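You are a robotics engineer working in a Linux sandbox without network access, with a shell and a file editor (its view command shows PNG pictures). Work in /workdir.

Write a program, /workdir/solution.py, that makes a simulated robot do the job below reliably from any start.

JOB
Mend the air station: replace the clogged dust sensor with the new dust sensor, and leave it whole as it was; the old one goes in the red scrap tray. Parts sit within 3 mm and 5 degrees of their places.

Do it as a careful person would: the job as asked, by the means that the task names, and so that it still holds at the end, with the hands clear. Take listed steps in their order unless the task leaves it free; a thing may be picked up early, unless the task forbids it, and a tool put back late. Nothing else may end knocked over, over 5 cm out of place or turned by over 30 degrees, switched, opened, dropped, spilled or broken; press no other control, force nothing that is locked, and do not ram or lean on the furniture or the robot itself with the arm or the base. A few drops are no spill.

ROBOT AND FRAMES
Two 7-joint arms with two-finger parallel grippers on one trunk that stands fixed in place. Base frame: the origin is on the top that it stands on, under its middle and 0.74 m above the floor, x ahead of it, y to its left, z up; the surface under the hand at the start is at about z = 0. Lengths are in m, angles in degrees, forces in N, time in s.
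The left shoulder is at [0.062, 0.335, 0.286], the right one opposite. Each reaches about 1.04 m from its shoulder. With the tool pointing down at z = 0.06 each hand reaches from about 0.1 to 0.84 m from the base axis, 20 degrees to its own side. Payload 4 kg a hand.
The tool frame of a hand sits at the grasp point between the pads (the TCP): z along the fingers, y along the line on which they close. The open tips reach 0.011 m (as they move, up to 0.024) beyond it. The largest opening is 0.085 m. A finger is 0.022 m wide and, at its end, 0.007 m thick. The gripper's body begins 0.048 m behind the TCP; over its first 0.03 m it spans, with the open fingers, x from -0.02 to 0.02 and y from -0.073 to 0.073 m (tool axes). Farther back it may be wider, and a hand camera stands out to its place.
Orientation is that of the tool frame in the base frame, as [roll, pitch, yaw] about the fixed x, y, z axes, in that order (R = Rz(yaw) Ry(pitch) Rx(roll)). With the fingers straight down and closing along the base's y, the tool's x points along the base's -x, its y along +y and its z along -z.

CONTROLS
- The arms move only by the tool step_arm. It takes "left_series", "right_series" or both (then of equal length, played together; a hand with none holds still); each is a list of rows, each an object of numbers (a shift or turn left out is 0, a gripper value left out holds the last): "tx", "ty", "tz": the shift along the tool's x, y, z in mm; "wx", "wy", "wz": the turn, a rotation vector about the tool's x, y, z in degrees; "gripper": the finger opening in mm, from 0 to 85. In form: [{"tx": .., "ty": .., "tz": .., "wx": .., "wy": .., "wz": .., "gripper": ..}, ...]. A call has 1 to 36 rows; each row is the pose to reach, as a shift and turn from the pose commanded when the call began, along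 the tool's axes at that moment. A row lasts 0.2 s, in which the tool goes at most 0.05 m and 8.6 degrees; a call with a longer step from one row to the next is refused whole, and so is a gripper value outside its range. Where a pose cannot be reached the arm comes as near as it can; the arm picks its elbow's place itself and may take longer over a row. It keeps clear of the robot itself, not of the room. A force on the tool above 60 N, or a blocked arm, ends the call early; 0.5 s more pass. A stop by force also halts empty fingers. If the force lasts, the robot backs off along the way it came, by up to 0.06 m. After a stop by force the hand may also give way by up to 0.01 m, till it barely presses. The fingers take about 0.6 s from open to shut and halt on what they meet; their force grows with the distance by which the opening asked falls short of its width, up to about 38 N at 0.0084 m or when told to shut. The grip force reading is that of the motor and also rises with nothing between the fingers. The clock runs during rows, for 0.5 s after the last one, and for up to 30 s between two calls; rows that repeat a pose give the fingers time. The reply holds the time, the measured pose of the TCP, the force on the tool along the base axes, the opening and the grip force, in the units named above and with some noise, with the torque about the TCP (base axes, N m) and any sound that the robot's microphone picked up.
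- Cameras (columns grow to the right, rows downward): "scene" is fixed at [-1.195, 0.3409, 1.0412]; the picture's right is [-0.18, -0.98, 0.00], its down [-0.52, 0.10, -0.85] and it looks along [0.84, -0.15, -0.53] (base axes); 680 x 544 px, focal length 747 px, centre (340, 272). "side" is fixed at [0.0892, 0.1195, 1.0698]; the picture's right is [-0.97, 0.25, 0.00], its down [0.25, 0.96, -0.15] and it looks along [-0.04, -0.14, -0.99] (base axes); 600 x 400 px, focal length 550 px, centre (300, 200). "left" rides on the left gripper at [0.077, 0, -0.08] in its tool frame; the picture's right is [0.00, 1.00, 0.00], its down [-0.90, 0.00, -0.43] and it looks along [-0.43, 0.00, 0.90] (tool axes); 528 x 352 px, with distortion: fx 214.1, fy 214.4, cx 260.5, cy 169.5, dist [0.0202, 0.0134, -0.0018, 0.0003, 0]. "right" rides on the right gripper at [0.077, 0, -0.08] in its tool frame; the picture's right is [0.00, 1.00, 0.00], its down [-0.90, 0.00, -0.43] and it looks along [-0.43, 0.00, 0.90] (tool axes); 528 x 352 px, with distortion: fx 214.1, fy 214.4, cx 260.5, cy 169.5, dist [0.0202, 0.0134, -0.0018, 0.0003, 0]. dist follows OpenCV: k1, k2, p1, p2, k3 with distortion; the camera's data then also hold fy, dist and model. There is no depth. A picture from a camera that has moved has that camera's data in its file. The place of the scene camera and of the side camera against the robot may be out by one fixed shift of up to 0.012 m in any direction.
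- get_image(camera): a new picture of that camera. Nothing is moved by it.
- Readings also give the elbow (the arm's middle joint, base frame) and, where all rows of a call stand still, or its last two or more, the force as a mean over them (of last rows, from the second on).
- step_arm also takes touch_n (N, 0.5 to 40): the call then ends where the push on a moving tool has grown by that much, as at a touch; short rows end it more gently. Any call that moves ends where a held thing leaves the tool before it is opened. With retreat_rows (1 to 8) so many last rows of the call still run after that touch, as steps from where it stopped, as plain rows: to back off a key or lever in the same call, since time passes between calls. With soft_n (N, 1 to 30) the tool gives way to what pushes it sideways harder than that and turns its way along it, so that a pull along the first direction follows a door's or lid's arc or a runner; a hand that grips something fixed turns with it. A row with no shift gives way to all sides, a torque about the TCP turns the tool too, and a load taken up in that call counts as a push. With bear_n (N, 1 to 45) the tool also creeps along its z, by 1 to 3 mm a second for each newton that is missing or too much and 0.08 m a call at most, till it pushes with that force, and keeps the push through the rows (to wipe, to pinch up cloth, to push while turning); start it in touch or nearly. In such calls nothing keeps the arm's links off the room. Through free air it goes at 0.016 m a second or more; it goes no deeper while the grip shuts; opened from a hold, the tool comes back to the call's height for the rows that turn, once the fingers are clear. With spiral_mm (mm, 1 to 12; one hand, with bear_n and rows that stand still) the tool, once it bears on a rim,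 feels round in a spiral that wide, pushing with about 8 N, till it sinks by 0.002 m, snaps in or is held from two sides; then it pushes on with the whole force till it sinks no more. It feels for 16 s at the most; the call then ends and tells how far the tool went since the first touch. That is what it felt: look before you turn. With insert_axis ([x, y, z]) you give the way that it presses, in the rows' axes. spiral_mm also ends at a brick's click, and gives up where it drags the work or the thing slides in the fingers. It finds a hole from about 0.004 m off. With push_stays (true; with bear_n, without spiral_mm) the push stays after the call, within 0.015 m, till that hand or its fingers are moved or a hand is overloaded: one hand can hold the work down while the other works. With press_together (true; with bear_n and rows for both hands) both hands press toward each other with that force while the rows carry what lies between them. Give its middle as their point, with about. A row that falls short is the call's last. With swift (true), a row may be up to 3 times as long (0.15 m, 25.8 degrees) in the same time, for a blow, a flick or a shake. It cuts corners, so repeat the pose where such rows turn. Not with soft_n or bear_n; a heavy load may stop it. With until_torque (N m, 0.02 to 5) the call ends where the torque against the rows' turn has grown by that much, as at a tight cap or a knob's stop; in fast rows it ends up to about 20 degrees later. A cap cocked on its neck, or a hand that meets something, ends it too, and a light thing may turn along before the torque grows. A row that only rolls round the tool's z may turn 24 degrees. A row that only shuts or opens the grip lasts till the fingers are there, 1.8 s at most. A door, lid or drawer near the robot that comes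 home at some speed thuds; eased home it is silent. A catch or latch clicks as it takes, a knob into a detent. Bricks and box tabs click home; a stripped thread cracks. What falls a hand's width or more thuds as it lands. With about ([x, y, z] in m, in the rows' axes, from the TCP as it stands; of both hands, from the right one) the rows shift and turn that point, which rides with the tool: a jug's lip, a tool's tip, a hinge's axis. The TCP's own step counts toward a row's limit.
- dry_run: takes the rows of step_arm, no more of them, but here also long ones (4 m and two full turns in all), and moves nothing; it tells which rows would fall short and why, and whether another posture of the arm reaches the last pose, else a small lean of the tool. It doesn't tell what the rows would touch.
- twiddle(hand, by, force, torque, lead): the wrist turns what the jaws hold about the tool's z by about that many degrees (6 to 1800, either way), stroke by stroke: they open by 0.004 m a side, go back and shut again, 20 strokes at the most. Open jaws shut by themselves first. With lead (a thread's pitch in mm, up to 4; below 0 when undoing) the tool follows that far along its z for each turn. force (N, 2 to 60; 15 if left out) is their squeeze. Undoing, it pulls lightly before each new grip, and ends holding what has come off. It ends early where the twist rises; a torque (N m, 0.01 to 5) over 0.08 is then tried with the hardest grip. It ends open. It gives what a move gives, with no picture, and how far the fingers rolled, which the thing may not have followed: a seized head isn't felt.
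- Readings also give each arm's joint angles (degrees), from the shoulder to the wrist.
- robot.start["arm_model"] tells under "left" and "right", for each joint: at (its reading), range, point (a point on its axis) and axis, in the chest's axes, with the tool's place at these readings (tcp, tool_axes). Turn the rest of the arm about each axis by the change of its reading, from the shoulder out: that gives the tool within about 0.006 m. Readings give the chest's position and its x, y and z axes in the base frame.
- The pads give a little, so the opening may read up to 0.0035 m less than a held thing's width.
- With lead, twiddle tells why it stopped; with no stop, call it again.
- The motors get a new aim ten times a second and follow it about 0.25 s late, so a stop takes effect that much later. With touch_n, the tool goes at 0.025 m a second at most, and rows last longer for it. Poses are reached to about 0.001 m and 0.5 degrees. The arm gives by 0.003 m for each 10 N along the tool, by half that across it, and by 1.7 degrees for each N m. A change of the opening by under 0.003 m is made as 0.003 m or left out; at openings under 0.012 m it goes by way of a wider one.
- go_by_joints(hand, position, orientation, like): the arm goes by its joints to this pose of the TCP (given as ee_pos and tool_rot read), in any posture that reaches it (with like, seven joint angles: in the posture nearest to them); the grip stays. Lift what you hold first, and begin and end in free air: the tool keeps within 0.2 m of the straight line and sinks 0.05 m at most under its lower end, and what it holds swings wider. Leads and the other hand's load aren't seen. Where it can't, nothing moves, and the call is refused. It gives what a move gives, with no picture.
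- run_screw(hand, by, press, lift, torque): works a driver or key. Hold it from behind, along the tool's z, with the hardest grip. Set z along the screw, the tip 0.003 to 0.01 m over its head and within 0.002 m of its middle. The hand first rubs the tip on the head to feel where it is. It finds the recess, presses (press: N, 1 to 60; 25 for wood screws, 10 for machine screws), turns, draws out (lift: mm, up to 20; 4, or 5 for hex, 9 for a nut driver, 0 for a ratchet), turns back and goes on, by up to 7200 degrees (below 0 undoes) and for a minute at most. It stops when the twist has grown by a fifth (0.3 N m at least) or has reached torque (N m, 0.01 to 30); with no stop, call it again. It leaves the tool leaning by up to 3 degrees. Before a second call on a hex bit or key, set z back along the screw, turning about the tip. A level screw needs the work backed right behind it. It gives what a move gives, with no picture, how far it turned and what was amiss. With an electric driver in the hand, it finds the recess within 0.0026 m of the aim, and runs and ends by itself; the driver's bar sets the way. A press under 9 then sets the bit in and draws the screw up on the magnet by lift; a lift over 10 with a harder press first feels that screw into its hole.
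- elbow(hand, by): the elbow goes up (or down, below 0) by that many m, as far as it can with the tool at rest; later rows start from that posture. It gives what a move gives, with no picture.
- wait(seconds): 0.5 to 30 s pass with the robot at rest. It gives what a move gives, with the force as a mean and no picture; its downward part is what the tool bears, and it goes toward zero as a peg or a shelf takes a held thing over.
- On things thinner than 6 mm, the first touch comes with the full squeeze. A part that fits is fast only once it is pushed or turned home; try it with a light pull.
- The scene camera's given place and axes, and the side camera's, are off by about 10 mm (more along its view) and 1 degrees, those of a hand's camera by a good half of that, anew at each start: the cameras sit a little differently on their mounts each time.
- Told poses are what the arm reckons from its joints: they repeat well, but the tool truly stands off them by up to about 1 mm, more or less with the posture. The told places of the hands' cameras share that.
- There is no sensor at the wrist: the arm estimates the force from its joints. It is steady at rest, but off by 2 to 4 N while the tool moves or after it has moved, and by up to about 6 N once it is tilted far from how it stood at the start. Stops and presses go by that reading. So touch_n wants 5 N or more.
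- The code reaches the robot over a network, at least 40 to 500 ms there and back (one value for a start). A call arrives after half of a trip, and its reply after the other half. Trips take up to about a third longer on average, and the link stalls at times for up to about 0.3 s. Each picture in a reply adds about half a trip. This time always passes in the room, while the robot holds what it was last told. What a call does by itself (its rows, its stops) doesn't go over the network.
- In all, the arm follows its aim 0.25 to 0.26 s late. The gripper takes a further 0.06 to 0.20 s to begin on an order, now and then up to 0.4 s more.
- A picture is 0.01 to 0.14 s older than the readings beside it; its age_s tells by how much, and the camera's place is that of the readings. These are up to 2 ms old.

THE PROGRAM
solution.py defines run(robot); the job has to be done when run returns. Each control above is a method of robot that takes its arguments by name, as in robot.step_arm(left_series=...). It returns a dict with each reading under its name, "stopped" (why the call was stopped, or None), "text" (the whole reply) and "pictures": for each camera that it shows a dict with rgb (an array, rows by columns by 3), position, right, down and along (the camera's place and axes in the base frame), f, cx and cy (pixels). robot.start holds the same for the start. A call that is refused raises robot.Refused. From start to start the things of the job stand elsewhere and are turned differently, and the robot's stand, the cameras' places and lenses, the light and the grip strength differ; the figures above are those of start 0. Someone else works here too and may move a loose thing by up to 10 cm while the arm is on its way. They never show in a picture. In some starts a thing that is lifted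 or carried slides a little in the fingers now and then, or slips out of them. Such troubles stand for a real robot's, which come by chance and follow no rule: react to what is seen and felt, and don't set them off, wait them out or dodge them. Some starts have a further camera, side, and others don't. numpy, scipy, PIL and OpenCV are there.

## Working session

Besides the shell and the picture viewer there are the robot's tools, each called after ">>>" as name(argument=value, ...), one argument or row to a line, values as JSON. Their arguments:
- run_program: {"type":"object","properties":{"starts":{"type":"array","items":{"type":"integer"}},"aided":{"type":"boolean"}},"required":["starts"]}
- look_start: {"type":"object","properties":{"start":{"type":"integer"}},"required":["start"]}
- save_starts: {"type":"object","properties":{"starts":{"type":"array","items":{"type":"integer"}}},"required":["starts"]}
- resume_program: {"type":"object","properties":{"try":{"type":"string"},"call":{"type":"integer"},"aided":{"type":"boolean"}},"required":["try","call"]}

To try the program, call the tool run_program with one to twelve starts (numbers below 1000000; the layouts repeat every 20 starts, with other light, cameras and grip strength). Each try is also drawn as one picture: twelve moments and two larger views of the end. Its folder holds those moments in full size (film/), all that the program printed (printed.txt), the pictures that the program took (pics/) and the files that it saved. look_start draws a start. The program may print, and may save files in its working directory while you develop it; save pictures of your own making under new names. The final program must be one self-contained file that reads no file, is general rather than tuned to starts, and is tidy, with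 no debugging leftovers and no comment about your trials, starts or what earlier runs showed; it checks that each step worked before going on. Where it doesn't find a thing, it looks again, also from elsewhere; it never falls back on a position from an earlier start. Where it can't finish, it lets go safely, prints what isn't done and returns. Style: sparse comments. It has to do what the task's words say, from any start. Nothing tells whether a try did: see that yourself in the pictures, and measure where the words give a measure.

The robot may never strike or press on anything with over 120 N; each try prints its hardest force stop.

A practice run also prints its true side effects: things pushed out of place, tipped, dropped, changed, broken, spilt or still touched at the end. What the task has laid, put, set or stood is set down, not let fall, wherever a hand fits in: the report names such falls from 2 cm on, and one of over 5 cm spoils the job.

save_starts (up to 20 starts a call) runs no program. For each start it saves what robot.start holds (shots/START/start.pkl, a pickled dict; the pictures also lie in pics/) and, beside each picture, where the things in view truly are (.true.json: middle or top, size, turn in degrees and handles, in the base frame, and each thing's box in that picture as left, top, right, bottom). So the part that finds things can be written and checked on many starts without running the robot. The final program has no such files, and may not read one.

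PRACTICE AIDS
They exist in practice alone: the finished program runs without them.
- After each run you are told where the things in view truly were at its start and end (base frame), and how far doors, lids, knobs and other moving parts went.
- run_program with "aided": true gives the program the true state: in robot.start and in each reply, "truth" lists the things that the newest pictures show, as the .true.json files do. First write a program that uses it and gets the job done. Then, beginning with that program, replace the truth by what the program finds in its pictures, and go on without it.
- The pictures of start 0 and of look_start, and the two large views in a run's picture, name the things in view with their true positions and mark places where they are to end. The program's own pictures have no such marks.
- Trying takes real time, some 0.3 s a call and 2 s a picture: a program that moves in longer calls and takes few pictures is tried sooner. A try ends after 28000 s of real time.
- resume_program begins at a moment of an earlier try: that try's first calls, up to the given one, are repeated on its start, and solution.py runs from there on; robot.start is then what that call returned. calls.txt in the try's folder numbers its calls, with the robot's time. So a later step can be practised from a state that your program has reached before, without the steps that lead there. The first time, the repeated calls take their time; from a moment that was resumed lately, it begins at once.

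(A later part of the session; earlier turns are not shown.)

```bash
cd /workdir; cat src/c_z_eyes.py
```

```text
# ---------------------------------------------------------------- keeping track

# Boxes round a finger: size in x, y, z, how far behind the tip, how far out from the pad.
FINGER_BOXES = ((.024, .009, .038, .018, .001), (.034, .022, .026, .040, .003), (.042, .060, .060, .075, .004))


def is_seated(seat, pose):
    miss = offset(seat, pose)
    return np.linalg.norm(miss[:2]) < .003 and miss[2] < .0028 and np.linalg.norm(miss[3:]) < math.radians(4.5)


class Eyes:
    """A Kalman filter over the things' poses and over how the two hand cameras sit on their mounts."""
    PART = {key: slice(6 * i, 6 * i + 6) for i, key in enumerate(HANDS + tuple(SIZE))}

    def __init__(self, arms, room):
        self.arms, self.room = arms, room
        self.mount = {hand: np.eye(4) for hand in HANDS}
        self.doubt = np.zeros((6 * len(self.PART),) * 2)
        for hand in HANDS:
            self.doubt[self.PART[hand], self.PART[hand]] = spread(4.5, 4.5, 4.5, .5, .5, .5)
        self.on = {"old": "base", "bar": "base", "hood": "base"}
        self.missing, self.unseen = set(SIZE), set(SIZE)
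        self.changes = 0
        self.load_seen = False
        self.hand = self.picture = None
        room.pose.update({name: frame(z=.006 + SEAT[name] if name in self.on else SIZE[name][2] / 2) for name in SIZE})
        for name in self.on:
            self.loosen([name], spread(.4, .4, 0, 0, 0, .4))

    # -- who carries whom

    def carrier(self, name):
        return self.on.get(name, name)

    def group(self, name):
        return [other for other in self.room.pose if self.carrier(other) == self.carrier(name)]

    def face(self, name):
        """The thing whose edges tell where this one is."""
        return "hood" if self.carrier(name) == self.carrier("hood") else self.carrier(name)

    def held(self, name):
        return self.arms.load is not None and self.arms.load.name == name

    def loosen(self, names, doubt, about=None):
        """Let these things have moved as one, by doubt in the axes of the first or of about."""
        about = self.room.pose[names[0]] if about is None else about
        spread_out = np.zeros((len(self.doubt), 6))
        for name in names:
            spread_out[self.PART[name]] = carried(np.linalg.inv(self.room.pose[name]) @ about)
        self.doubt += spread_out @ doubt @ spread_out.T

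    def jostle(self, name, shift, turn):
        self.loosen(self.group(name), spread(shift, shift, 0, 0, 0, turn), frame(*self.room.pose[name][:3, 3]))

    def forget(self, name):
        self.doubt[self.PART[name]] = self.doubt[:, self.PART[name]] = 0

    def lose(self, name):
        self.missing |= set(self.group(name))
        self.changes += 1

    def detach(self, name):
        """The thing is in the fingers now, centred between them."""
        self.jostle(name, 1, 1)
        self.on.pop(name, None)
        self.forget(name)
        tool = self.room.pose[name] @ np.linalg.inv(self.arms.load.pose)
        self.loosen([name], spread(2, .25, 2, .4, 1.5, .3), tool)

    def attach(self, name, carrier, pose):
        """The thing has been let go at pose, on carrier or on the table."""
        self.room.pose[name] = pose
        self.forget(name)
        if carrier:
            self.on[name] = carrier
            copy = np.eye(len(self.doubt))
            copy[self.PART[name], self.PART[carrier]] = carried(np.linalg.inv(pose) @ self.room.pose[carrier])
            self.doubt = copy @ self.doubt @ copy.T
            self.jostle(carrier, 1, 1)
        play = .5 if carrier == "base" else 2.5
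        self.loosen([name], spread(play, play, 0, 0, 0, play), frame(*pose[:3, 3]))

    def unsure(self, hand):
        """How badly the sideways place of the hand's camera is known."""
        return math.sqrt(np.linalg.eigvalsh(self.doubt[self.PART[hand], self.PART[hand]][:3, :3])[-1])

    # -- one picture

    def snap(self, hand):
        picture = Picture(self.arms.call("get_image", camera=hand)["pictures"][hand])
        way = offset(self.picture.told, picture.told) if hand == self.hand else np.ones(6)
        drift = .55 * math.sqrt(min(np.linalg.norm(way * [5, 5, 5, 1, 1, 1]), 1))
        self.hand, self.picture = hand, picture
        resting = [name for name in self.room.pose if not self.held(name)]
        self.loosen(resting, spread(drift, drift, 0, 0, 0, drift / 6), frame(*picture.told[:3, 3]))

    def camera(self):
        return self.picture.told @ self.mount[self.hand]

    def blocks(self, name=None):
        """The boxes that may hide the thing, in the camera's frame."""
        boxes = []
        for other, pose in self.room.pose.items():
            inside = name == "hood" and self.carrier(name) == self.carrier(other) or (other, name) == ("tray", "old")
            if other != name and other not in self.missing and not inside:
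                boxes += [(part, size + .002) for part, size in solids_of(other, pose)]
        if name == "base":
            boxes += solids_of(name, self.room.pose[name])[3:]
        tool, opening = self.arms.tool(self.hand), self.arms.opening(self.hand)
        for side, (x, y, z, back, gap) in itertools.product((-1, 1), FINGER_BOXES):
            boxes.append((tool @ frame(0, side * (opening / 2 + gap + y / 2), tip_depth(opening) - back), np.array([x, y, z])))
        centres, radii = self.arms.spheres(OTHER[self.hand])
        boxes += [(frame(*centre), np.full(3, 1.8 * radius)) for centre, radius in zip(centres, radii) if radius > .01]
        boxes += [(frame(z=.045), np.array([.1, .1, .09])), (frame(-.025, 0, .1025), np.array([.19, .058, .027])),
                  (frame(-.04, 0, .26), np.array([.12, .05, .3]))]
        back = np.linalg.inv(self.camera())
        return [(back @ pose, size) for pose, size in boxes]

    def expect(self, name):
        """A thing's pose in the camera's frame, its dependence on the state, and its covariance."""
        pose = np.linalg.inv(self.camera()) @ self.room.pose[name]
        link = np.zeros((6, len(self.doubt)))
        link[:, self.PART[name]], link[:, self.PART[self.hand]] = np.eye(6), -carried(np.linalg.inv(pose))
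        return pose, link, link @ self.doubt @ link.T

    def surprise(self, name, fit):
        """What the fit says against what was expected, the covariance of that, and its squared size."""
        pose, _, doubt = self.expect(name)
        sight = np.r_[pose[:3, 3] @ pose[:3, :3], 0, 0, 0]
        lateral = .12 + .8 * np.linalg.norm(sight)
        doubt = doubt + fit.doubt + spread(lateral, lateral, lateral + .2, .6, .6, .2) + np.outer(sight, sight) * .004 ** 2
        news = offset(pose, fit.pose) + fit.rest
        return news, doubt, news @ np.linalg.solve(doubt, news)

    def absorb(self, name, fit):
        news, doubt, size = self.surprise(name, fit)
        gain = self.doubt @ self.expect(name)[1].T @ np.linalg.inv(doubt * max(size / 16, 1))
        step = gain @ news
        self.doubt = self.doubt - gain @ (doubt * max(size / 16, 1)) @ gain.T
        for hand in HANDS:
            self.mount[hand] = self.mount[hand] @ motion(step[self.PART[hand]])
        for other, pose in self.room.pose.items():
            self.room.pose[other] = pose @ motion(step[self.PART[other]])
            if self.held(other):
                self.arms.load.pose = self.arms.load.pose @ motion(step[self.PART[other]])

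    def follow(self, name, slack):
        """Fit a thing near where it is expected."""
        pose, _, doubt = self.expect(name)
        blocks = self.blocks(name)
        start = search(self.picture, name, pose, doubt + slack, blocks, 2500)[1]
        return Fit(self.picture, name, start, doubt + slack, blocks)

    def patches(self, name):
        """The middles of the patches of a thing's colour, as rays, with their areas at unit distance."""
        mask = cv2.morphologyEx(self.picture.tinted(TINT[name]), cv2.MORPH_OPEN, np.ones((2, 2)))
        mask = cv2.morphologyEx(mask, cv2.MORPH_CLOSE, np.ones((9, 9)))
        mask = cv2.morphologyEx(mask, cv2.MORPH_OPEN, np.ones((4, 4)))
        for contour in cv2.findContours(mask, cv2.RETR_EXTERNAL, cv2.CHAIN_APPROX_SIMPLE)[0]:
            patch = cv2.moments(cv2.convexHull(contour))
            if patch["m00"] > 120:
                ray = self.picture.ray((patch["m10"] / patch["m00"], patch["m01"] / patch["m00"]))
                length = np.linalg.norm(ray)
                yield self.camera()[:3, :3] @ ray / length, patch["m00"] / self.picture.focal.prod() / length ** 3

    def candidates(self, name, lies, slack, near=lambda point: True):
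        """Fits of the thing to each patch of its colour; a lie is an attitude, raised to the height of the middle."""
        picture, camera, blocks = self.picture, self.camera(), self.blocks(name)
        mount_doubt, fits = self.doubt[self.PART[self.hand], self.PART[self.hand]], []
        faces = np.prod(SIZE[name]) / SIZE[name] / (2.2 if name == "base" else 1)
        for ray, area in self.patches(name):
            tries = []
            for lie in lies if ray[2] < -.35 else ():
                distance = (lie[2, 3] - camera[2, 3]) / ray[2]
                middle = camera[:3, 3] + distance * ray
                if distance > .75 or not .3 < area * distance ** 2 / (np.abs(lie[2, :3]) @ faces) < 2.8 or not near(middle):
                    continue
                for yaw in range(0, 180 if np.abs(lie[2, :3]).max() > .999 else 360, 15):
                    lying = frame(*middle[:2], yaw=yaw) @ lie
                    pose = np.linalg.inv(camera) @ lying
                    turn, view = carried(np.linalg.inv(lying) @ frame(*middle)), carried(np.linalg.inv(pose))
                    doubt = turn @ slack @ turn.T + view @ mount_doubt @ view.T
                    tries.append((*search(picture, name, pose, doubt, blocks, 900), doubt))
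            for _, pose, doubt in sorted(tries, key=lambda entry: -entry[0])[:2 + len(lies) // 2]:
                fits.append(Fit(picture, name, search(picture, name, pose, doubt, blocks)[1], doubt, blocks))
        return fits

    def relocate(self, name, fit):
        """Shift a thing, and what it carries, over the table to where the fit has it."""
        was, now = self.room.pose[name], self.camera() @ fit.pose
        if name in self.unseen:
            self.room.visited.append(tuple(now[:2, 3]))
        eye = self.camera()[:3, 3]
        middle = eye + (now[:3, 3] - eye) * (eye[2] - was[2, 3]) / (eye[2] - now[2, 3])
        turn = math.degrees(Rotation.from_matrix(now[:3, :3] @ was[:3, :3].T).as_rotvec()[2])
        if was[2, 2] > .9:
            turn = wrap(turn, 180)
            fit.pose = fit.pose if (now[:3, 0] @ (frame(yaw=turn) @ was)[:3, 0]) > 0 else fit.pose @ frame(yaw=180)
        shift = frame(*middle[:2], yaw=turn) @ frame(*-was[:2, 3])
        for other in self.group(name):
            self.room.pose[other] = shift @ self.room.pose[other]
        self.jostle(name, 20, 20)
        self.missing -= set(self.group(name))
        self.unseen -= set(self.group(name))
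        self.absorb(name, fit)
        self.changes += apart(was, self.room.pose[name]) > .008 or abs(turn) > 8

    def check(self, name, closely):
        """Confirm a thing where it should be, or find where it went; tell whether it was seen."""
        known, was = name not in self.missing, self.room.pose[name]
        loose = name in SEAT and name not in self.on and name not in self.unseen
        if loose and not known:
            return self.find(name)
        if loose and closely and tilt_of(was @ levelled(was) if name == "hood" else was) > 5 and self.find(name):
            return True
        fit = self.follow(name, spread(2.5, 2.5, 1, 1, 1, 2.5)) if known else None
        if known and fit.sound(.6, .1, .25) and self.surprise(name, fit)[2] < (24 if closely else 100):
            if closely:
                self.absorb(name, fit)
            return True
        lie = frame(z=was[2, 3]) if was[2, 2] > .99 else frame(*-was[:2, 3]) @ was
        fits = self.candidates(name, [lie], spread(6, 6, .7, .7, .7, 6))
        fits = [found for found in fits if found.sound(.72, .45, .45)] + ([fit] if known and fit.sound(.7, .25, .3) else [])
        if fits:
            self.relocate(name, max(fits, key=lambda found: found.support))
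            return True
        if known and fit.share > .5 and fit.colour < .2:
            self.lose(name)
        return loose and closely and self.find(name)

    def find(self, name):
        """Look for a part that may have fallen: on the table any way up, or perched on other things."""
        def lies(turns, floors):
            return [raised(turn, floor + half_height(name, turn)) for turn in turns for floor in floors]

        def perched(point):
            return any(box_distance(point, self.room.pose[other], SIZE[other] + [0, 0, .2]) < SIZE[name][0] / 2
                       for other in SIZE if other != name and other not in self.missing)

        level = [tipped(0, 0), tipped(0, 90), tipped(0, 180)] + [tipped(1, 90)] * (name != "bar")
        aslant = level + [tipped(axis, angle + flip) for axis in (0, 1) for angle in (20, 42, 66) for flip in (0, 180)]
        fits = self.candidates(name, lies(level, [0]), spread(6, 6, .7, .7, .7, 6))
        fits = [fit for fit in fits if fit.sound(.7, .45, .45)]
        if not any(fit.support > .8 and not perched((self.camera() @ fit.pose)[:3, 3]) for fit in fits):
            fits += [fit for fit in self.candidates(name, lies(aslant, (.004, .02, .04)), spread(6, 6, 6, 8, 8, 6), perched)
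                     if perched((self.camera() @ fit.pose)[:3, 3])]
        log("find", name, sorted([(round(f.support, 2), round(f.evidence), round(f.share, 2), round(f.colour, 2)) for f in fits])[::-1][:4])
        fits = [fit for fit in fits if fit.sound(.66, .45, .45)]
        if not fits:
            return False
        most = max(fit.support for fit in fits)
        best = max((fit for fit in fits if fit.support > most - .08), key=lambda fit: fit.evidence)
        twins = [Fit(self.picture, name, best.pose @ frame(yaw=yaw) @ tipped(0, roll), spread(2, 2, 2, 2, 2, 2), self.blocks(name))
                 for yaw in (0, 180) for roll in (0, 180)]
        last = np.linalg.inv(self.camera()) @ self.room.pose[name]
        self.settle(name, max([best] + twins, key=lambda twin: twin.evidence - np.linalg.norm(offset(last, twin.pose)[3:])))
        return True

    def settle(self, name, fit):
        """Note a part that has been found: in its seat, in the tray, flat on the table or anyhow."""
        pose = self.camera() @ fit.pose
        upright = pose @ levelled(pose)
        level = frame(*pose[:2, 3], yaw=yaw_of(upright)) @ levelled(pose).T
        floor = pose[2, 3] - half_height(name, level)
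        level = raised(level, half_height(name, level))
        seats = [self.room.pose["base"] @ frame(z=SEAT[name], yaw=yaw) @ tipped(0, roll)
                 for yaw in (0, 180) for roll in ((0, 180) if name == "bar" else (0,))]
        seats = [seat for seat in seats if is_seated(seat, pose)]
        moved = offset(self.room.pose[name], pose)
        self.changes += bool(seats) or np.linalg.norm(moved[:3]) > .008 or np.linalg.norm(moved[3:]) > .2
        self.missing.discard(name)
        if seats:
            self.attach(name, "base", seats[0])
        elif name == "old" and tilt_of(upright) < 8 and floor < .009 and self.in_tray(pose):
            self.attach(name, "tray", raised(level, TRAY_FLOOR))
            self.changes += 1
        else:
            flat = half_height(name, pose) - half_height(name, level) < .002 and floor < .004 and not self.in_tray(pose)
            self.attach(name, None, level if flat else pose)
            self.loosen([name], spread(4, 4, 4, 6, 6, 6) * (not flat))
            self.absorb(name, fit)
        log("settle", name, self.on.get(name), np.round(pose[:3, 3], 4), round(tilt_of(pose)), round(tilt_of(upright)), round(floor, 4))

    def in_tray(self, pose):
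        return (np.abs(offset(self.room.pose["tray"], pose)[:2]) < SIZE["tray"][:2] / 2 - .014).all()

    def check_load(self):
        """Measure how the held thing sits in the fingers."""
        load = self.arms.load
        tool = self.room.pose[load.name] @ np.linalg.inv(load.pose)
        self.loosen([load.name], spread(3, .05, 3, .05, 2, .05), tool)
        turn = carried(np.linalg.inv(load.pose))
        fit = self.follow(load.name, turn @ spread(5, .5, 4, .5, 4, .5) @ turn.T)
        self.load_seen = fit.support > .5
        if self.load_seen:
            self.absorb(load.name, fit)

    def look_at_load(self):
        self.snap(self.arms.load.hand)
        self.check_load()

    def look(self, hand, wanted=()):
        """Take a picture and check every thing against it, the wanted ones closely; tell which were seen."""
        self.snap(hand)
        seen = set()
        if self.arms.holds(hand):
            self.check_load()
        faces = [self.face(name) for name in wanted]
        for name in dict.fromkeys(faces + [self.face(name) for name in SIZE]):
            if not self.held(name) and name == self.face(name) and self.check(name, name in faces):
                seen |= set(self.group(name))
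        self.chart_table()
        return seen

    def confirm(self, hand, name):
        """See that a part lies where it was let go; if it doesn't, it has to be found anew."""
        if name not in self.look(hand, [name]):
            self.lose(name)
        elif self.face(name) != name:
            fit = self.follow(name, spread(2, 2, 2, 3, 3, 3))
            pose = self.camera() @ fit.pose
            log("confirm", name, round(fit.support, 2), round(fit.share, 2), round(fit.colour, 2), np.round(offset(self.room.pose[name], pose) * [1e3, 1e3, 1e3, 57, 57, 57], 1))
            placed = self.in_tray(pose) and pose[2, 3] < .03 if self.on[name] == "tray" else is_seated(self.room.pose[name], pose)
            if not (placed and fit.sound(.75 if name == "new" else .4, .1, .4)):
                del self.on[name]
                self.lose(name)

    def chart_table(self):
        """Note where the last picture shows bare table and where it shows something else."""
        picture = self.picture
        light, warm, green, _ = picture.tints
        shade = .12 * np.clip(1 - light, 0, 1) ** 2
        steep = np.abs(cv2.GaussianBlur(picture.slopes[LIGHT].real, (0, 0), 1)
                       + 1j * cv2.GaussianBlur(picture.slopes[LIGHT].imag, (0, 0), 1)) / (light + .1)
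        plain = (light > .42) & (warm < .05) & (warm > -.055 - shade) & (np.abs(green) < .03) & (steep < .035)
        points = place(np.linalg.inv(self.camera()), self.room.cell_points().reshape(-1, 3))
        seen = picture.shows(points, [(pose, size + .008) for pose, size in self.blocks()])
        seen &= np.linalg.norm(points, axis=1) < 2.2 * self.camera()[2, 3]
        bare = picture.read(plain.astype(np.uint8), picture.project(points)) > .7
        self.room.note_table((seen & bare).reshape(Room.CELLS), (seen & ~bare).reshape(Room.CELLS))
```

```bash
cd /workdir; cat src/d_arms.py src/x_dev.py dev/inject.py
```

```text
# ---------------------------------------------------------------- moving

class Trouble(Exception):
    """A step did not go as planned; the job takes stock and goes on from there."""


class Slipped(Trouble):
    """The held thing has left the fingers."""


class NoWay(Trouble):
    """No free way was found, and the hand has not moved."""


class Stuck(Trouble):
    """There is nothing left to try."""


class Load:
    """A thing in a hand, with its pose in the tool frame."""

    def __init__(self, grasp, destination):
        self.hand, self.name, self.width = grasp.hand, grasp.name, grasp.width
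        self.pose = np.linalg.inv(grasp.tool)
        self.destinations = [destination] * 2

    def grasp(self):
        return Grasp(self.hand, self.name, np.linalg.inv(self.pose), self.width)


class Arms:
    def __init__(self, robot, room):
        self.robot, self.room, self.readings = robot, room, dict(robot.start)
        self.load = None
        self.heard = ""

    def call(self, control, **arguments):
        try:
            reply = getattr(self.robot, control)(**arguments)
        except self.robot.Refused as refusal:
            raise Trouble(f"{control} was refused: {refusal}") from refusal
        self.readings.update({key: value for key, value in reply.items() if key.startswith(HANDS)})
        self.heard += str(reply.get("heard") or "")
        return reply

    def tool(self, hand):
        pose = frame(*self.readings[hand + "_ee_pos"])
        pose[:3, :3] = Rotation.from_euler("xyz", self.readings[hand + "_tool_rot"], degrees=True).as_matrix()
        return pose

    def opening(self, hand):
        return float(np.clip(self.readings[hand + "_opening"], 0, .085))

    def lift_force(self, hand):
        return self.readings[hand + "_wrist_force"][2]

    def holds(self, hand):
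        return self.load is not None and self.load.hand == hand

    def load_bottom(self):
        pose = self.tool(self.load.hand) @ self.load.pose
        return pose[2, 3] - half_height(self.load.name, pose)

    def shape(self, hand):
        shape = hand_spheres(self.opening(hand))
        return np.r_[shape, load_spheres(self.load.name, self.load.pose)] if self.holds(hand) else shape

    def spheres(self, hand):
        elbow = np.array([self.readings[hand + "_elbow"]])
        centres, radii, _ = arm_spheres(hand, self.tool(hand)[None], self.shape(hand), elbow)
        return centres[0], radii

    def solids(self):
        return self.room.solids([self.load.name] if self.load else [])

    def fingers(self, hand, opening):
        self.call("step_arm", **{hand + "_series": [{"gripper": 1000 * opening}]})

    def follow(self, hand, poses, **guard):
        """Play the poses as rows; tell whether a stop cut them short."""
        while poses:
            start, rows = self.tool(hand), []
            for pose in poses[:36]:
                step = offset(start, pose)
                if np.linalg.norm(step[3:]) > 2.6:
                    break
                values = np.r_[1000 * step[:3], np.degrees(step[3:])]
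                rows.append(dict(zip(("tx", "ty", "tz", "wx", "wy", "wz"), values.tolist())))
            stopped = self.call("step_arm", **{hand + "_series": rows}, **guard)["stopped"]
            if self.holds(hand):
                self.room.pose[self.load.name] = self.tool(hand) @ self.load.pose
                if self.opening(hand) < self.load.width - .005:
                    raise Slipped(f"the {LABEL[self.load.name]} left the fingers")
            if stopped:
                return True
            poses = poses[len(rows):]
        return False

    def straight(self, hand, goal, step=.012):
        """A free move that has to arrive; a hand that was pressing needs a second go."""
        for _ in range(3):
            stopped = self.follow(hand, line(self.tool(hand), goal, step))
            if np.linalg.norm(offset(goal, self.tool(hand))[:3]) < .002 or stopped and abs(self.lift_force(hand)) > 15:
                break
        self.check_arrival(hand, goal)

    def shift_up(self, hand, height, step=.001):
        """Change the commanded height, whether or not the hand can follow."""
        self.follow(hand, line(self.tool(hand), raised(self.tool(hand), height), step))

    def arrived(self, hand, goal):
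        miss = offset(goal, self.tool(hand))
        return np.linalg.norm(miss[:3]) < .005 and np.linalg.norm(miss[3:]) < .05

    def check_arrival(self, hand, goal):
        if not self.arrived(hand, goal):
            raise Trouble(f"the {hand} hand did not get where it was sent")

    def rise(self, hand, height, step=.01):
        self.straight(hand, raised(self.tool(hand), height), step)

    def feel(self, hand, goal, step, force=7):
        """Move until the hand touches something; tell whether it did."""
        return self.follow(hand, line(self.tool(hand), goal, step), touch_n=force)

    def go(self, hand, goal, lowest=.10):
        """Travel to goal, clear of the things, the trunk and the other arm."""
        if self.holds(hand):
            lowest = self.tool(hand)[2, 3] - self.load_bottom() + OVER_TABLE - .002
        for clearance in (.03, .08, .16):
            self.make_room(hand, line(self.tool(hand), goal, .04), clearance)
            way = route(self.room, hand, self.tool(hand), goal, self.shape(hand), self.solids(),
                        self.spheres(OTHER[hand]), lowest)
            if way:
                break
        else:
            raise NoWay(f"no free way for the {hand} hand")
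        self.travel(hand, way)

    def swing(self, hand, goal):
        """A short move by the joints, which also sets the elbow straight up; tell whether it was made."""
        try:
            self.call("go_by_joints", hand=hand, position=goal[:3, 3].tolist(), like=posture(hand, goal[None])[0][0].tolist(),
                      orientation=Rotation.from_matrix(goal[:3, :3]).as_euler("xyz", degrees=True).tolist())
        except Trouble:
            return False
        return True

    def elbow_astray(self, hand):
        return np.linalg.norm(posture(hand, self.tool(hand)[None])[1][0] - self.readings[hand + "_elbow"])

    def travel(self, hand, way):
        """Follow a route in stretches, raising the elbow again where the arm lets it wander.

        Where the upper arm stands upright, rows would wind the shoulder, so an empty hand goes by the joints.
        """
        empty = not self.holds(hand)
        upright = [empty and lean < 12 and pose[2, 3] > .09 for lean, pose in zip(posture(hand, np.array(way))[0][:, 1], way)]
        done = 0
        while done < len(way):
            start, end = self.tool(hand), done + 1
            while (end < min(len(way), done + (5 if upright[done] else 14)) and upright[end] == upright[done]
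                   and np.linalg.norm(offset(start, way[end])[3:]) < .6):
                end += 1
            pose = way[end - 1]
            stopped = not (upright[done] and self.swing(hand, pose)) and self.follow(hand, way[done:end])
            if not stopped and (self.elbow_astray(hand) > .055 or not self.arrived(hand, pose)):
                if not (empty and pose[2, 3] > .09 and self.swing(hand, pose)):
                    self.call("elbow", hand=hand, by=.2)
                    stopped = not self.arrived(hand, pose) and self.follow(hand, line(self.tool(hand), pose, .02))
                log("   elbow", hand, empty, round(self.elbow_astray(hand), 3))
            if stopped or not self.arrived(hand, pose):
                self.room.balked[hand].append(self.tool(hand))
                self.follow(hand, line(self.tool(hand), start, .02))
                self.call("elbow", hand=hand, by=.2)
                raise Trouble(f"the {hand} hand was held up on its way")
            done = end

    def make_room(self, hand, poses, clearance):
        """Park the other arm if it stands within clearance of this hand's poses."""
        idle, poses = OTHER[hand], np.array(poses)
        centres, radii, _ = arm_spheres(hand, poses, hand_spheres(.085), posture(hand, poses)[1])
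        swept = centres[:, radii > .015].reshape(-1, 3), np.tile(radii[radii > .015], len(poses))
        now = arms_gap(*self.spheres(idle), *swept).min()
        if now > clearance or self.holds(idle):
            return
        spots = np.array([frame(*(SHOULDER[idle][:2] + radius * bearing), z)
                          @ pointing_down(math.degrees(math.atan2(bearing[1], bearing[0])) + turn)
                          for bearing in self.room.BEARINGS for radius in (.25, .29, .33, .38) for z in (.18, .25, .34)
                          for turn in (-50, 0, 50)])
        shape, busy = self.shape(idle), self.spheres(hand)
        cost = self.room.cost(idle, spots, shape, [], busy)
        spots, cost = spots[cost < BARRED], cost[cost < BARRED]
        centres, radii, _ = arm_spheres(idle, spots, shape, posture(idle, spots)[1])
        gap = arms_gap(centres[:, radii > .015], radii[radii > .015], *swept).min(1)
        cost += 12 * np.clip(1 - gap / .16, 0, None) ** 2 + 2 * np.linalg.norm(spots[:, :3, 3] - self.tool(idle)[:3, 3], axis=1)
        cost += 4 * (spots[:, 0, 3] < .04)
        for i in [i for i in np.argsort(cost) if gap[i] > now + .01][:5]:
            way = route(self.room, idle, self.tool(idle), spots[i], shape, self.solids(), busy, .14)
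            if way:
                self.travel(idle, way)
                return


import pickle, time, traceback, sys
np.set_printoptions(suppress=True, linewidth=200, legacy='1.25')
def log(*a):
    with open('log.txt','a') as f: print(*a,file=f)
_print=print
def print(*a,**k):
    _print(*a,**k)
    if 'file' not in k: log('##',*a)
TN={'air station base':'base','air station hood':'hood','clamp bar':'bar','clogged dust sensor':'old','new dust sensor':'new','scrap tray':'tray'}
_call=Arms.call
def _traced(s,control,**kw):
    rep=_call(s,control,**kw)
    s.count=getattr(s,'count',0)+1; s.last=rep
    h=kw.get('hand') or kw.get('camera') or ('left' if 'left_series' in kw else 'right')
    with open('trace.txt','a') as f:
        if control=='get_image': print(s.count,'image',h,file=f)
        else:
            rows=kw.get(h+'_series')
            extra=[l[:260] for l in rep['text'].split('\n') if not l.startswith(('left_','right_','time','chest')) and 'allow a turn' not in l]
            fr=sys._getframe(1); names=[]
            while fr and len(names)<5: names.append(fr.f_code.co_name); fr=fr.f_back
            print(s.count,rep.get('time'),'<'.join(n for n in names if n not in('follow','call')),h,rows and len(rows),rep[h+'_ee_pos'],rep[h+'_tool_rot'],'F',rep[h+'_wrist_force'],'op',rep[h+'_opening'],rep[h+'_gripper_force'],'oF',rep[OTHER[h]+'_wrist_force'],extra or '',file=f)
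    return rep
Arms.call=_traced
_snap=Eyes.snap
def _snapped(s,hand):
    s.n=getattr(s,'n',0)+1
    pose,on,doubt,mount,missing=dict(s.room.pose),dict(s.on),s.doubt.copy(),dict(s.mount),set(s.missing)
    _snap(s,hand); rep=s.arms.last; L=s.arms.load; s.truth={}; s.notes=[]
    fr=sys._getframe(1); names=[]
    while fr and len(names)<4: names.append(fr.f_code.co_name); fr=fr.f_back
    s.tag='<'.join(n for n in names if n not in('look','_looked','see','_look_at_load'))
    for t in rep.get('truth') or []:
        if t['name'] in TN: s.truth[TN[t['name']]]=t
    pickle.dump(dict(pic=rep['pictures'][hand],hand=hand,tag=s.tag,readings={k:v for k,v in s.arms.readings.items() if k!='pictures'},truth=rep.get('truth'),pose=pose,on=on,doubt=doubt,mount=mount,missing=missing,
        load=L and (L.hand,L.name,L.width,L.pose)),open('p%02d.pkl'%s.n,'wb'))
Eyes.snap=_snapped
_absorb=Eyes.absorb
def _absorbed(s,n,f):
    s.notes.append('%s s%.2f v%.2f c%.2f x%.0f'%(n,f.support,f.share,f.colour,s.surprise(n,f)[2])); _absorb(s,n,f)
Eyes.absorb=_absorbed
def _report(s,names,extra=''):
    o='  p%d c%d %s %s | '%(s.n,s.arms.count,s.hand[0],s.tag)+'; '.join(s.notes)
    for n in dict.fromkeys(names+([s.arms.load.name] if s.arms.load else [])):
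        if n in s.truth:
            t=s.truth[n]; p=s.room.pose[n]; e=p[:3,3]-t['centre']+[0,0,.018*(n=='base')]
            o+=' |%s %s %.1f t%s'%(n,np.round(1000*e,1),wrap(yaw_of(p)-t['yaw'],180),t.get('tilt'))
    log(o,'u%.1f'%(1000*s.unsure(s.hand)),extra,s.missing or '')
_look=Eyes.look
def _looked(s,hand,wanted=()):
    c=s.changes; t=time.process_time(); r=_look(s,hand,wanted); t=time.process_time()-t
    _report(s,list(wanted)[:1],('CHANGE ' if s.changes!=c else '')+('%.1fs'%t if t>1 else '')); return r
Eyes.look=_looked
_lal=Eyes.look_at_load
def _look_at_load(s): _lal(s); _report(s,[])
Eyes.look_at_load=_look_at_load
def run(robot):
    try: Job(robot).run()
    except Exception: traceback.print_exc(file=sys.stdout)

_travel=Arms.travel
def _dropping(s,hand,way):
    if not hasattr(s,'plan'):
        s.dice=np.random.default_rng(int(1e6*abs(sum(s.robot.start['pictures']['scene']['position']))))
        keys=[('hood',None),('bar',None),('old','tray'),('new','base'),('bar','base'),('hood','base')]
        s.plan={keys[i] for i in s.dice.choice(6,3,replace=False)}; log('## plan',s.plan,s.robot.start['pictures']['scene']['position'])
    key=s.holds(hand) and bool(s.load.destinations) and (s.load.name,s.load.destinations[0])
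    if key in s.plan and len(way)>5:
        s.plan.discard(key)
        low=[i for i,t in enumerate(way) if any(box_distance((t@s.load.pose)[None,:3,3],s.room.pose[n],SIZE[n]+[0,0,1]).min()<.012 for n in SIZE if n!=s.load.name)]
        k=s.dice.choice(low) if low and s.dice.random()<.7 else s.dice.integers(len(way))
        _travel(s,hand,way[:k+1])
        log('## DROP',key,np.round(s.room.pose[s.load.name][:3,3],3))
        s.fingers(hand,min(s.load.width+.02,.085)); s.fingers(hand,0)
        raise Slipped('injected')
    _travel(s,hand,way)
Arms.travel=_dropping
```

```bash
cd /workdir; cat src/e_job.py
```

```text
# ---------------------------------------------------------------- the job

class Job:
    STEPS, TROUBLES = 120, 24
    NUDGES = ((0, 0), (0, 0), (1, 0), (-1, 0), (0, 1), (0, -1), (1, 1), (-1, -1), (1, -1), (-1, 1), (2, 0), (-2, 0))
    VANTAGES = ((.25, 0), (.12, -.15), (.12, .15), (.38, -.15), (.38, .15), (.25, -.28), (.25, .28), (.48, 0))

    def __init__(self, robot):
        self.room = Room([robot.start[hand + key] for hand in HANDS for key in ("_ee_pos", "_elbow")])
        self.arms = Arms(robot, self.room)
        self.eyes = Eyes(self.arms, self.room)
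        self.calibrated = set()
        self.latched = True
        self.grasp = None
        self.failed_grasps, self.failed_holds, self.relays, self.dragged = [], [], [], []

    # -- looking

    def watch_from(self, hand, tools, target):
        """Take the hand to the handiest pose, turned like one of tools, that shows target."""
        views, effort = (np.concatenate(part) for part in zip(*(view_poses(tool, target) for tool in tools)))
        cost = effort + self.room.cost(hand, views, self.arms.shape(hand), self.arms.solids())
        cost += 60 * self.arms.holds(hand) * (views[:, 2, 3] - views[:, 2, 3].min())
        if cost.min() > BARRED:
            return False
        self.arms.go(hand, views[cost.argmin()])
        return True

    def overlook(self, hand, target, height, turns=(-30, 0, 30), leans=(0, -12, -24)):
        toward = target[:2] - SHOULDER[hand][:2]
        heading = math.degrees(math.atan2(toward[1], toward[0]))
        tools = [frame(z=height) @ pointing_down(heading + turn, lean) for turn in turns for lean in leans]
        try:
            return self.watch_from(hand, tools, target)
        except NoWay:
            return False

    def see(self, hand, name=None):
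        """Look, closely at the named thing; tell whether everything is where it was thought to be."""
        changes = self.eyes.changes
        seen = self.eyes.look(hand, [name] if name else [])
        if name and name not in seen:
            self.eyes.lose(name)
            raise Trouble(f"the {LABEL[name]} is not to be seen where it was")
        return self.eyes.changes == changes

    def survey(self):
        for hand in HANDS:
            self.eyes.look(hand, SIZE)
        for hand in HANDS:
            if self.overlook(hand, np.array([.25, 0, 0]), .24, leans=(-12,)):
                self.eyes.look(hand, SIZE)

    def search(self, name):
        """Look for a thing round where it was last, then all over the table."""
        views = []
        if name not in self.eyes.unseen:
            last = self.room.pose[name][:3, 3]
            hands = sorted(HANDS, key=lambda hand: np.linalg.norm(self.arms.tool(hand)[:3, 3] - last))
            views = [(hand, last, height, turns) for hand in hands
                     for height, turns in ((.06, range(-90, 91, 30)), (.15, (-70, -40)), (.15, (70, 40)))]
        views += [(hand, np.array([x, y, 0]), .19, (-40, 0, 40)) for x, y in self.VANTAGES for hand in HANDS]
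        for hand, target, height, turns in views:
            if self.overlook(hand, target, height, turns):
                self.arms.fingers(hand, .085)
                if name in self.eyes.look(hand, [name]):
                    return
        raise Stuck(f"the {LABEL[name]} is nowhere to be found")

    def calibrate(self, hand):
        """Learn how the hand's camera sits from views of the station from several sides."""
        for turns, height in (((-95, -75, -55), .08), ((-10, 10), .17), ((95, 75, 55), .08), ((-35, -25), .06), ((35, 25), .06)):
            if hand in self.calibrated or self.eyes.unsure(hand) < .00105:
                break
            if self.overlook(hand, self.room.pose["base"][:3, 3], height, turns, (0, -12, 12)):
                self.see(hand, "base")
        self.calibrated.add(hand)

    # -- choosing

    def goals(self, name, destination):
        """The poses in which a thing may end on the base or in the tray."""
        anchor, pose = self.room.pose[destination], self.room.pose[name]
        if destination == "tray":
            lie = levelled(pose).T
            floor = TRAY_FLOOR - SIZE["tray"][2] / 2
            return [anchor @ frame(z=floor + half_height(name, lie), yaw=yaw) @ lie for yaw in range(0, 360, 30)]
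        seats = [anchor @ frame(z=SEAT[name], yaw=yaw) for yaw in (0, 180)]
        return seats if name == "new" else seats[:1]

    def plan_goal(self, grasp, destination):
        if destination is None:
            return best_spot(self.room, grasp)
        return best_goal(self.room, grasp, self.goals(grasp.name, destination))

    def mistrust(self, grasp):
        return 5 * sum((other.hand, other.name) == (grasp.hand, grasp.name)
                       and np.linalg.norm(offset(other.tool, grasp.tool)[3:]) < .2 for other in self.failed_grasps)

    def plan_transfer(self, name, destination):
        """The cheapest grasp that serves both for taking and for putting, as (cost, grasp)."""
        best, pose = (BARRED, None), self.room.pose[name]
        options = grasps(self.room, name, name not in self.eyes.on and (destination != "base" or tilt_of(pose) > 3))
        for grasp in options:
            grasp.cost += 1.5 * (grasp.hand not in self.calibrated) + self.mistrust(grasp)

        def at_least(grasp):
            return grasp.cost + (0 if destination else (ways_down(grasp, pose) or [(BARRED,)])[0][0])

        for grasp in sorted(options, key=at_least)[:60 if destination else 14]:
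            if at_least(grasp) + .3 < best[0]:
                best = min(best, (grasp.cost + self.plan_goal(grasp, destination)[0], grasp), key=lambda option: option[0])
        return best

    # -- taking

    def reach(self, grasp):
        """Look at the thing and come down round it; tell whether all was still as the grasp was planned for."""
        arms, room, hand, name = self.arms, self.room, grasp.hand, grasp.name
        changes, self.grasp = self.eyes.changes, grasp
        self.calibrate(hand)
        if self.eyes.changes != changes:
            return False
        arms.fingers(hand, grasp.approach)
        if self.watch_from(hand, [room.pose[name] @ grasp.tool], room.pose[name][:3, 3]) and not self.see(hand, name):
            return False
        arms.go(hand, backed(room.pose[name] @ grasp.tool, .045), 0)
        if not self.see(hand, name):
            return False
        target = room.pose[name] @ grasp.tool
        arms.straight(hand, backed(target, .034))
        if arms.feel(hand, target, .003) and arms.tool(hand)[2, 3] > target[2, 3] + .003:
            raise Trouble(f"the fingers met something above the {LABEL[name]}")
        return True

    def close_on(self, grasp):
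        self.arms.fingers(grasp.hand, 0)
        if abs(self.arms.opening(grasp.hand) - grasp.width + .001) > .004:
            raise Trouble(f"the fingers did not close on the {LABEL[grasp.name]}")

    def take_up(self, grasp, destination):
        self.arms.load = Load(grasp, destination)
        self.eyes.detach(grasp.name)

    def lift(self):
        """Raise the load just clear of what it lay on."""
        arms, hand = self.arms, self.arms.load.hand
        clear = OVER_STATION if self.over_station(arms.load.name, .004) else OVER_TABLE
        if arms.load_bottom() < clear - .012:
            arms.rise(hand, .008, .002)
        if arms.load_bottom() < clear - .002:
            arms.rise(hand, clear - arms.load_bottom(), .008)

    def over_station(self, name, margin):
        points = place(self.room.pose[name], load_spheres(name, np.eye(4))[:, :3])
        return box_distance(points, self.room.pose["base"], SIZE["base"] + [0, 0, 1]).min() < margin

    def transfer(self, name, destination):
        """Take a thing to the base, to the tray or (None) to a free spot on the table."""
        if quarter_turns(name, self.room.pose[name]) or destination == "base" and tilt_of(self.room.pose[name]) > 8:
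            destination = None
        cost, grasp = self.plan_transfer(name, destination)
        if cost > 8 and destination and (grasp is None or self.relays.count(name) < 2):
            relay_cost, relay = self.plan_transfer(name, None)
            if relay_cost + 3 < cost:
                grasp, destination = relay, None
                self.relays.append(name)
        log("transfer", name, destination, round(cost, 1), grasp and (grasp.hand, grasp.width, round(180 - tilt_of(grasp.tool))))
        if grasp is None:
            self.drag(name)
        elif self.reach(grasp):
            self.close_on(grasp)
            self.take_up(grasp, destination)

    def drag(self, name):
        """Draw a part that leaves no room for the fingers into the open, with their tips on its top."""
        arms = self.arms
        shift, ways = drags(self.room, name)
        log("drag", name, shift, ways and (ways[0].hand, ways[0].cost))
        if not ways or name in self.eyes.on or self.dragged.count(name) > 5:
            self.eyes.lose(name)
            raise Trouble(f"found no way to take the {LABEL[name]}")
        way = min(ways, key=lambda way: way.cost + self.mistrust(way))
        if self.reach(way):
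            self.dragged.append(name)
            arms.feel(way.hand, raised(arms.tool(way.hand), -.008), .001)
            arms.shift_up(way.hand, -.001)
            arms.follow(way.hand, line(arms.tool(way.hand), frame(*shift) @ arms.tool(way.hand), .002))
            self.room.pose[name] = frame(*shift) @ self.room.pose[name]
            self.eyes.jostle(name, 4, 4)
            arms.rise(way.hand, .06)
            arms.fingers(way.hand, .085)
            self.grasp = None
            self.eyes.confirm(way.hand, name)

    # -- putting

    def put(self):
        """Bring the load to where it is meant to go; after two failures, to a free spot on the table."""
        load = self.arms.load
        hand, name = load.hand, load.name
        destination = load.destinations.pop() if load.destinations else None
        self.lift()
        for _ in range(5):
            cost, goal = self.plan_goal(load.grasp(), destination)
            if cost > BARRED:
                raise Trouble(f"found no way to put the {LABEL[name]} down")
            local = goal if destination is None else np.linalg.inv(self.room.pose[destination]) @ goal
            if self.hover(local, destination):
                break
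        else:
            raise Trouble(f"found no steady place for the {LABEL[name]}")
        if destination == "base":
            self.seat(local)
        else:
            self.set_down(hand)
        self.let_go(destination, self.aim_at(local, destination))

    def aim_at(self, local, destination):
        return local if destination is None else self.room.pose[destination] @ local

    def tool_for(self, local, destination):
        return self.aim_at(local, destination) @ np.linalg.inv(self.arms.load.pose)

    def hover(self, local, destination):
        """Carry the load over its goal; tell whether the goal is still good."""
        arms, load, goal = self.arms, self.arms.load, self.aim_at(local, destination)
        rise = (OVER_STATION if destination == "base" else OVER_TABLE) - goal[2, 3] + half_height(load.name, goal)
        if self.watch_from(load.hand, [raised(self.tool_for(local, destination), rise - .05)], goal[:3, 3]):
            if not self.see(load.hand, destination):
                return False
        arms.go(load.hand, raised(self.tool_for(local, destination), rise))
        return self.see(load.hand, destination if destination == "base" else None)

    def set_down(self, hand):
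        """Lower the load straight down until it bears."""
        arms, name = self.arms, self.arms.load.name
        if not arms.feel(hand, raised(arms.tool(hand), .016 - arms.load_bottom()), .003):
            arms.feel(hand, raised(arms.tool(hand), -.03), .001)
        log("set down", name, round(arms.load_bottom(), 4))
        if arms.load_bottom() > .014:
            raise Trouble(f"the {LABEL[name]} met something on its way down")

    def seat(self, local):
        """Lower the load into its place on the base, trying a little to each side if it lands on a rim."""
        arms, hand, name = self.arms, self.arms.load.hand, self.arms.load.name
        rim, play = {"hood": (.003, .0032), "bar": (.011, .002), "new": (.006, .0019)}[name]
        if not self.eyes.load_seen:
            raise Trouble(f"cannot see how the {LABEL[name]} sits in the fingers")
        for dx, dy in self.NUDGES:
            target = self.tool_for(local @ frame(.0008 * dx, .0008 * dy), "base")
            arms.straight(hand, raised(target, max(arms.tool(hand)[2, 3] - target[2, 3], rim + .005)), .002)
            if arms.tool(hand)[2, 3] < target[2, 3] + rim + .011 or not arms.feel(hand, raised(target, rim + .008), .003):
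                arms.feel(hand, raised(target, -.01), .001)
            self.eyes.look_at_load()
            miss = offset(self.aim_at(local, "base"), self.room.pose[name])
            log("seat", name, dx, dy, np.round(1000 * miss[:3], 1), np.round(np.degrees(miss[3:]), 1), round(1000 * (arms.tool(hand)[2, 3] - target[2, 3]), 1), arms.lift_force(hand), self.eyes.load_seen)
            if miss[2] < play and np.linalg.norm(miss[:2]) < .003 and (name != "hood" or self.push_home(hand)):
                return
            arms.rise(hand, max(rim - miss[2], 0) + .008, .002)
            self.lift()
            if not self.see(hand, "base"):
                break
        raise Trouble(f"the {LABEL[name]} would not go into its place")

    def push_home(self, hand):
        """Press the hood down until its catches are heard to take."""
        arms = self.arms
        arms.heard = ""
        for _ in range(8):
            if "snap" not in arms.heard and arms.lift_force(hand) < 42:
                arms.shift_up(hand, -.003)
        log("push", arms.lift_force(hand), arms.heard)
        self.latched = "snap" in arms.heard
        arms.shift_up(hand, max(arms.lift_force(hand), 0) / 3500, .002)
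        return self.latched

    def let_go(self, destination, goal):
        """Open the fingers, draw back and see that the thing lies as it should."""
        arms, load = self.arms, self.arms.load
        arms.load = None
        arms.fingers(load.hand, load.grasp().release)
        if destination != "base":
            goal = frame(*(self.room.pose[load.name] - goal)[:2, 3]) @ goal
        self.eyes.attach(load.name, destination, goal)
        arms.straight(load.hand, backed(arms.tool(load.hand), .045), .01)
        self.eyes.confirm(load.hand, load.name)
        self.grasp = None

    # -- the hood

    def open_station(self):
        """Hold the base down with one hand and pull the hood off with the other."""
        arms, room = self.arms, self.room
        plans = sorted(plan_opening(room), key=lambda plan: plan[0] + sum(
            8 * (hand == plan[1].hand and np.linalg.norm(spot - plan[2][2]) < .02) for hand, spot in self.failed_holds))
        if not plans:
            raise Stuck("found no way to get both hands to the station")
        grasp = plans[0][1]
        puller, holder = grasp.hand, OTHER[grasp.hand]
        grasp.approach = grasp.width + .012
        if not self.reach(grasp):
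            return
        self.close_on(grasp)
        for cost, _, (press, opening, point, _) in (plan for plan in plans if plan[1] is grasp):
            log("open", round(cost, 1), grasp.hand, opening, point)
            self.failed_holds.append((puller, point))
            target = room.pose["base"] @ press
            ready, *_, over, _ = hold_approach(target)
            way = route(room, holder, arms.tool(holder), ready, hand_spheres(opening), room.solids(), arms.spheres(puller), .10)
            if way and cost < plans[0][0] + 10:
                break
        else:
            raise NoWay("no free way for the holding hand")
        arms.fingers(holder, opening)
        arms.travel(holder, way)
        try:
            arms.feel(holder, over, .004)
            arms.check_arrival(holder, over)
            self.hold_down(holder, target)
            self.pull(grasp)
        finally:
            if apart(arms.tool(holder), over) < .006:
                arms.straight(holder, over)
            arms.straight(holder, ready)
        self.failed_holds.pop()
        self.take_up(grasp, None)
        arms.make_room(puller, [arms.tool(puller), raised(arms.tool(puller), .1)], .16)

    def hold_down(self, holder, target):
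        arms = self.arms
        idle = arms.lift_force(holder)
        touched = arms.feel(holder, raised(target, -.012), .0012)
        log("hold", touched, round(arms.tool(holder)[2, 3] - target[2, 3], 4), arms.lift_force(holder))
        if not touched or not -.006 < arms.tool(holder)[2, 3] - target[2, 3] < .003:
            raise Trouble("the holding hand missed the base's ledge")
        for _ in range(4):
            if arms.lift_force(holder) - idle < 14:
                arms.shift_up(holder, -.004, .002)

    def pull(self, grasp):
        """Draw the hood up a little at a time until its catches are heard to let go."""
        arms, start = self.arms, self.arms.tool(grasp.hand)
        arms.heard = ""
        for _ in range(5):
            arms.shift_up(grasp.hand, .003)
            log("pull", round(arms.tool(grasp.hand)[2, 3] - start[2, 3], 4), arms.lift_force(grasp.hand), arms.lift_force(OTHER[grasp.hand]), arms.heard)
            if "pop" in arms.heard or not self.latched:
                self.latched = False
                return
        arms.feel(grasp.hand, start, .001)
        raise Trouble("the hood did not come off")

    # -- the order of things

    def left_to_do(self):
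        on = self.eyes.on
        goals = ((on.get("old") == "tray", "the clogged sensor is not in the scrap tray"),
                 (on.get("new") == "base", "the new sensor is not in its socket"),
                 (on.get("bar") == "base", "the clamp bar is not on its posts"),
                 (on.get("hood") == "base" and self.latched, "the hood is not snapped on"))
        return [words for done, words in goals if not done]

    def advance(self):
        """Do the next thing that the state of the work calls for; tell whether the job is done."""
        eyes, on = self.eyes, self.eyes.on
        missing = [name for name in SIZE if name in eyes.missing]
        in_the_way = [name for name in SEAT if name not in on and not missing and self.over_station(name, 0)]
        if self.arms.load:
            self.put()
        elif missing:
            self.search(missing[0])
        elif not self.left_to_do():
            return self.inspect()
        elif in_the_way:
            self.transfer(in_the_way[0], "tray" if in_the_way[0] == "old" else None)
        elif "old" not in on:
            self.transfer("old", "tray")
        elif on.get("hood") == "base":
            self.open_station()
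        elif on.get("new") != "base" and on.get("bar") == "base":
            self.transfer("bar", None)
        elif on["old"] == "base":
            self.transfer("old", "tray")
        else:
            self.transfer(next(name for name in ("new", "bar", "hood") if on.get(name) != "base"), "base")
        return False

    def inspect(self):
        """Look the finished work over from above, which also leaves the hands clear of it."""
        hand = self.eyes.hand
        for name in ("old", "hood"):
            target = self.room.pose[name][:3, 3]
            for hand in (hand, OTHER[hand]):
                if self.overlook(hand, target, .12, range(-90, 91, 30)):
                    self.eyes.confirm(hand, name)
                    break
        return not self.left_to_do() and not self.eyes.missing

    def recover(self, trouble):
        """Get the hands free and see how things stand."""
        arms, eyes = self.arms, self.eyes
        if self.grasp and not isinstance(trouble, Slipped):
            self.failed_grasps.append(self.grasp)
        grasp, self.grasp = self.grasp, None
        if arms.load and arms.opening(arms.load.hand) < arms.load.width - .005:
            name, arms.load = arms.load.name, None
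            eyes.lose(name)
        if arms.load:
            self.lift()
        for hand in HANDS:
            if not arms.holds(hand) and lowest_tip(arms.tool(hand), arms.opening(hand)) < .065:
                if grasp and grasp.hand == hand and arms.opening(hand) > .003:
                    arms.fingers(hand, min(max(grasp.approach, arms.opening(hand) + .004), .085))
                arms.straight(hand, backed(arms.tool(hand), .075 - lowest_tip(arms.tool(hand), arms.opening(hand))), .006)
        if grasp and not arms.load:
            arms.fingers(grasp.hand, .085)
            eyes.look(grasp.hand, [grasp.name])

    def give_up(self):
        """Set down whatever is held, gently, and lift the hands."""
        arms = self.arms
        with contextlib.suppress(Trouble):
            if arms.load:
                arms.feel(arms.load.hand, raised(arms.tool(arms.load.hand), -arms.load_bottom() - .01), .002)
        with contextlib.suppress(Trouble):
            if arms.load:
                load, arms.load = arms.load, None
                arms.fingers(load.hand, load.grasp().release)
        for hand in HANDS:
            with contextlib.suppress(Trouble):
                if arms.tool(hand)[2, 3] < .12:
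                    arms.straight(hand, backed(arms.tool(hand), .12 - arms.tool(hand)[2, 3]), .008)

    def run(self):
        step, troubles = self.survey, 0
        for _ in range(self.STEPS):
            try:
                if step():
                    print("The air station is mended.")
                    return
                step = self.advance
            except Trouble as trouble:
                print(f"Trouble: {trouble}.")
                troubles += 1
                if isinstance(trouble, Stuck) or troubles > self.TROUBLES:
                    break
                step = functools.partial(self.recover, trouble)
        self.give_up()
        print("Not done: " + "; ".join(self.left_to_do() or ["the last look did not bear the work out"]) + ".")


def run(robot):
    Job(robot).run()
```

```bash
cd /workdir; cat /tmp/t6.py; echo; python /tmp/t6.py 0 2>&1 | tail -40; cat dev/allmock.sh; cat /tmp/sub.py
```

```text
import sys; sys.path.insert(0,'/workdir/dev')
from mock import *
np.set_printoptions(precision=3,suppress=True,linewidth=200)
M=load('a_geometry.py','b_plan.py','c_vision.py','c_z_eyes.py','d_arms.py','e_job.py'); exec(EYES,M.__dict__)
L,*seed=sys.argv[1].split(':')
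R=Mock(M,int(L),int(seed[0]) if seed else None); J=M.Job(R); r0=M.route; n=0
def spy(room,hand,start,goal,shape,solids,other,lowest):
    w=r0(room,hand,start,goal,shape,solids,other,lowest)
    if J.arms.holds(hand) and w:
        L=J.arms.load; b=[(t@L.pose)[2,3]-M.half_height(L.name,t@L.pose) for t in w]
        if max(b)>.065:
            print(L.name,hand,M.state_of(start,hand),M.state_of(goal,hand),lowest); print(np.array(b)); print(room.cost(hand,w,shape,solids,other))
            print('direct',room.cost(hand,M.line(start,goal,.02),shape,solids,other)); print({k:(v[:3,3],round(M.yaw_of(v))) for k,v in room.pose.items()})
    return w
M.route=spy
J.run()

new right [ 0.101 -0.098  0.077  0.925 -0.     0.14 ] [ 0.112  0.116  0.095  1.239 -0.     0.14 ] 0.07496581793260618
[0.062 0.082 0.101 0.121 0.121 0.121 0.121 0.121 0.121 0.121 0.121 0.121 0.121 0.121 0.121 0.121 0.121 0.106 0.091 0.076 0.061 0.061]
[0.    0.    0.003 0.019 0.019 0.005 0.    0.    0.061 0.03  0.    0.    0.    0.    0.    0.    0.    0.    0.    0.    0.    0.   ]
direct [  0.159 399.556 678.945 645.787 610.836 365.729   0.      0.      0.      0.      0.   ]
{'base': (array([0.125, 0.154, 0.006]), -109), 'hood': (array([ 0.32, -0.04,  0.02]), -109), 'bar': (array([0.2  , 0.12 , 0.005]), -109), 'old': (array([ 0.192, -0.022,  0.015]), -88), 'new': (array([ 0.1  , -0.1  ,  0.054]), 53), 'tray': (array([ 0.192, -0.022,  0.011]), -148)}
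The air station is mended.
#!/bin/sh
cd /workdir; export OMP_NUM_THREADS=1 OPENBLAS_NUM_THREADS=1
python dev/mock.py $(for l in 0 2 4 6 8 10 12 14 16 18; do echo $l$1; done) > /tmp/m1.txt &
python dev/mock.py $(for l in 1 3 5 7 9 11 13 15 17 19; do echo $l$1; done) > /tmp/m2.txt; wait
cat /tmp/m1.txt /tmp/m2.txt | grep -v mended | sed 's/calls [0-9]* //'
def sub(p,*pairs):
    p='/workdir/src/'+p; s=open(p).read()
    for a,b in pairs:
        assert s.count(a)==1,(a,s.count(a)); s=s.replace(a,b)
    open(p,'w').write(s)
```

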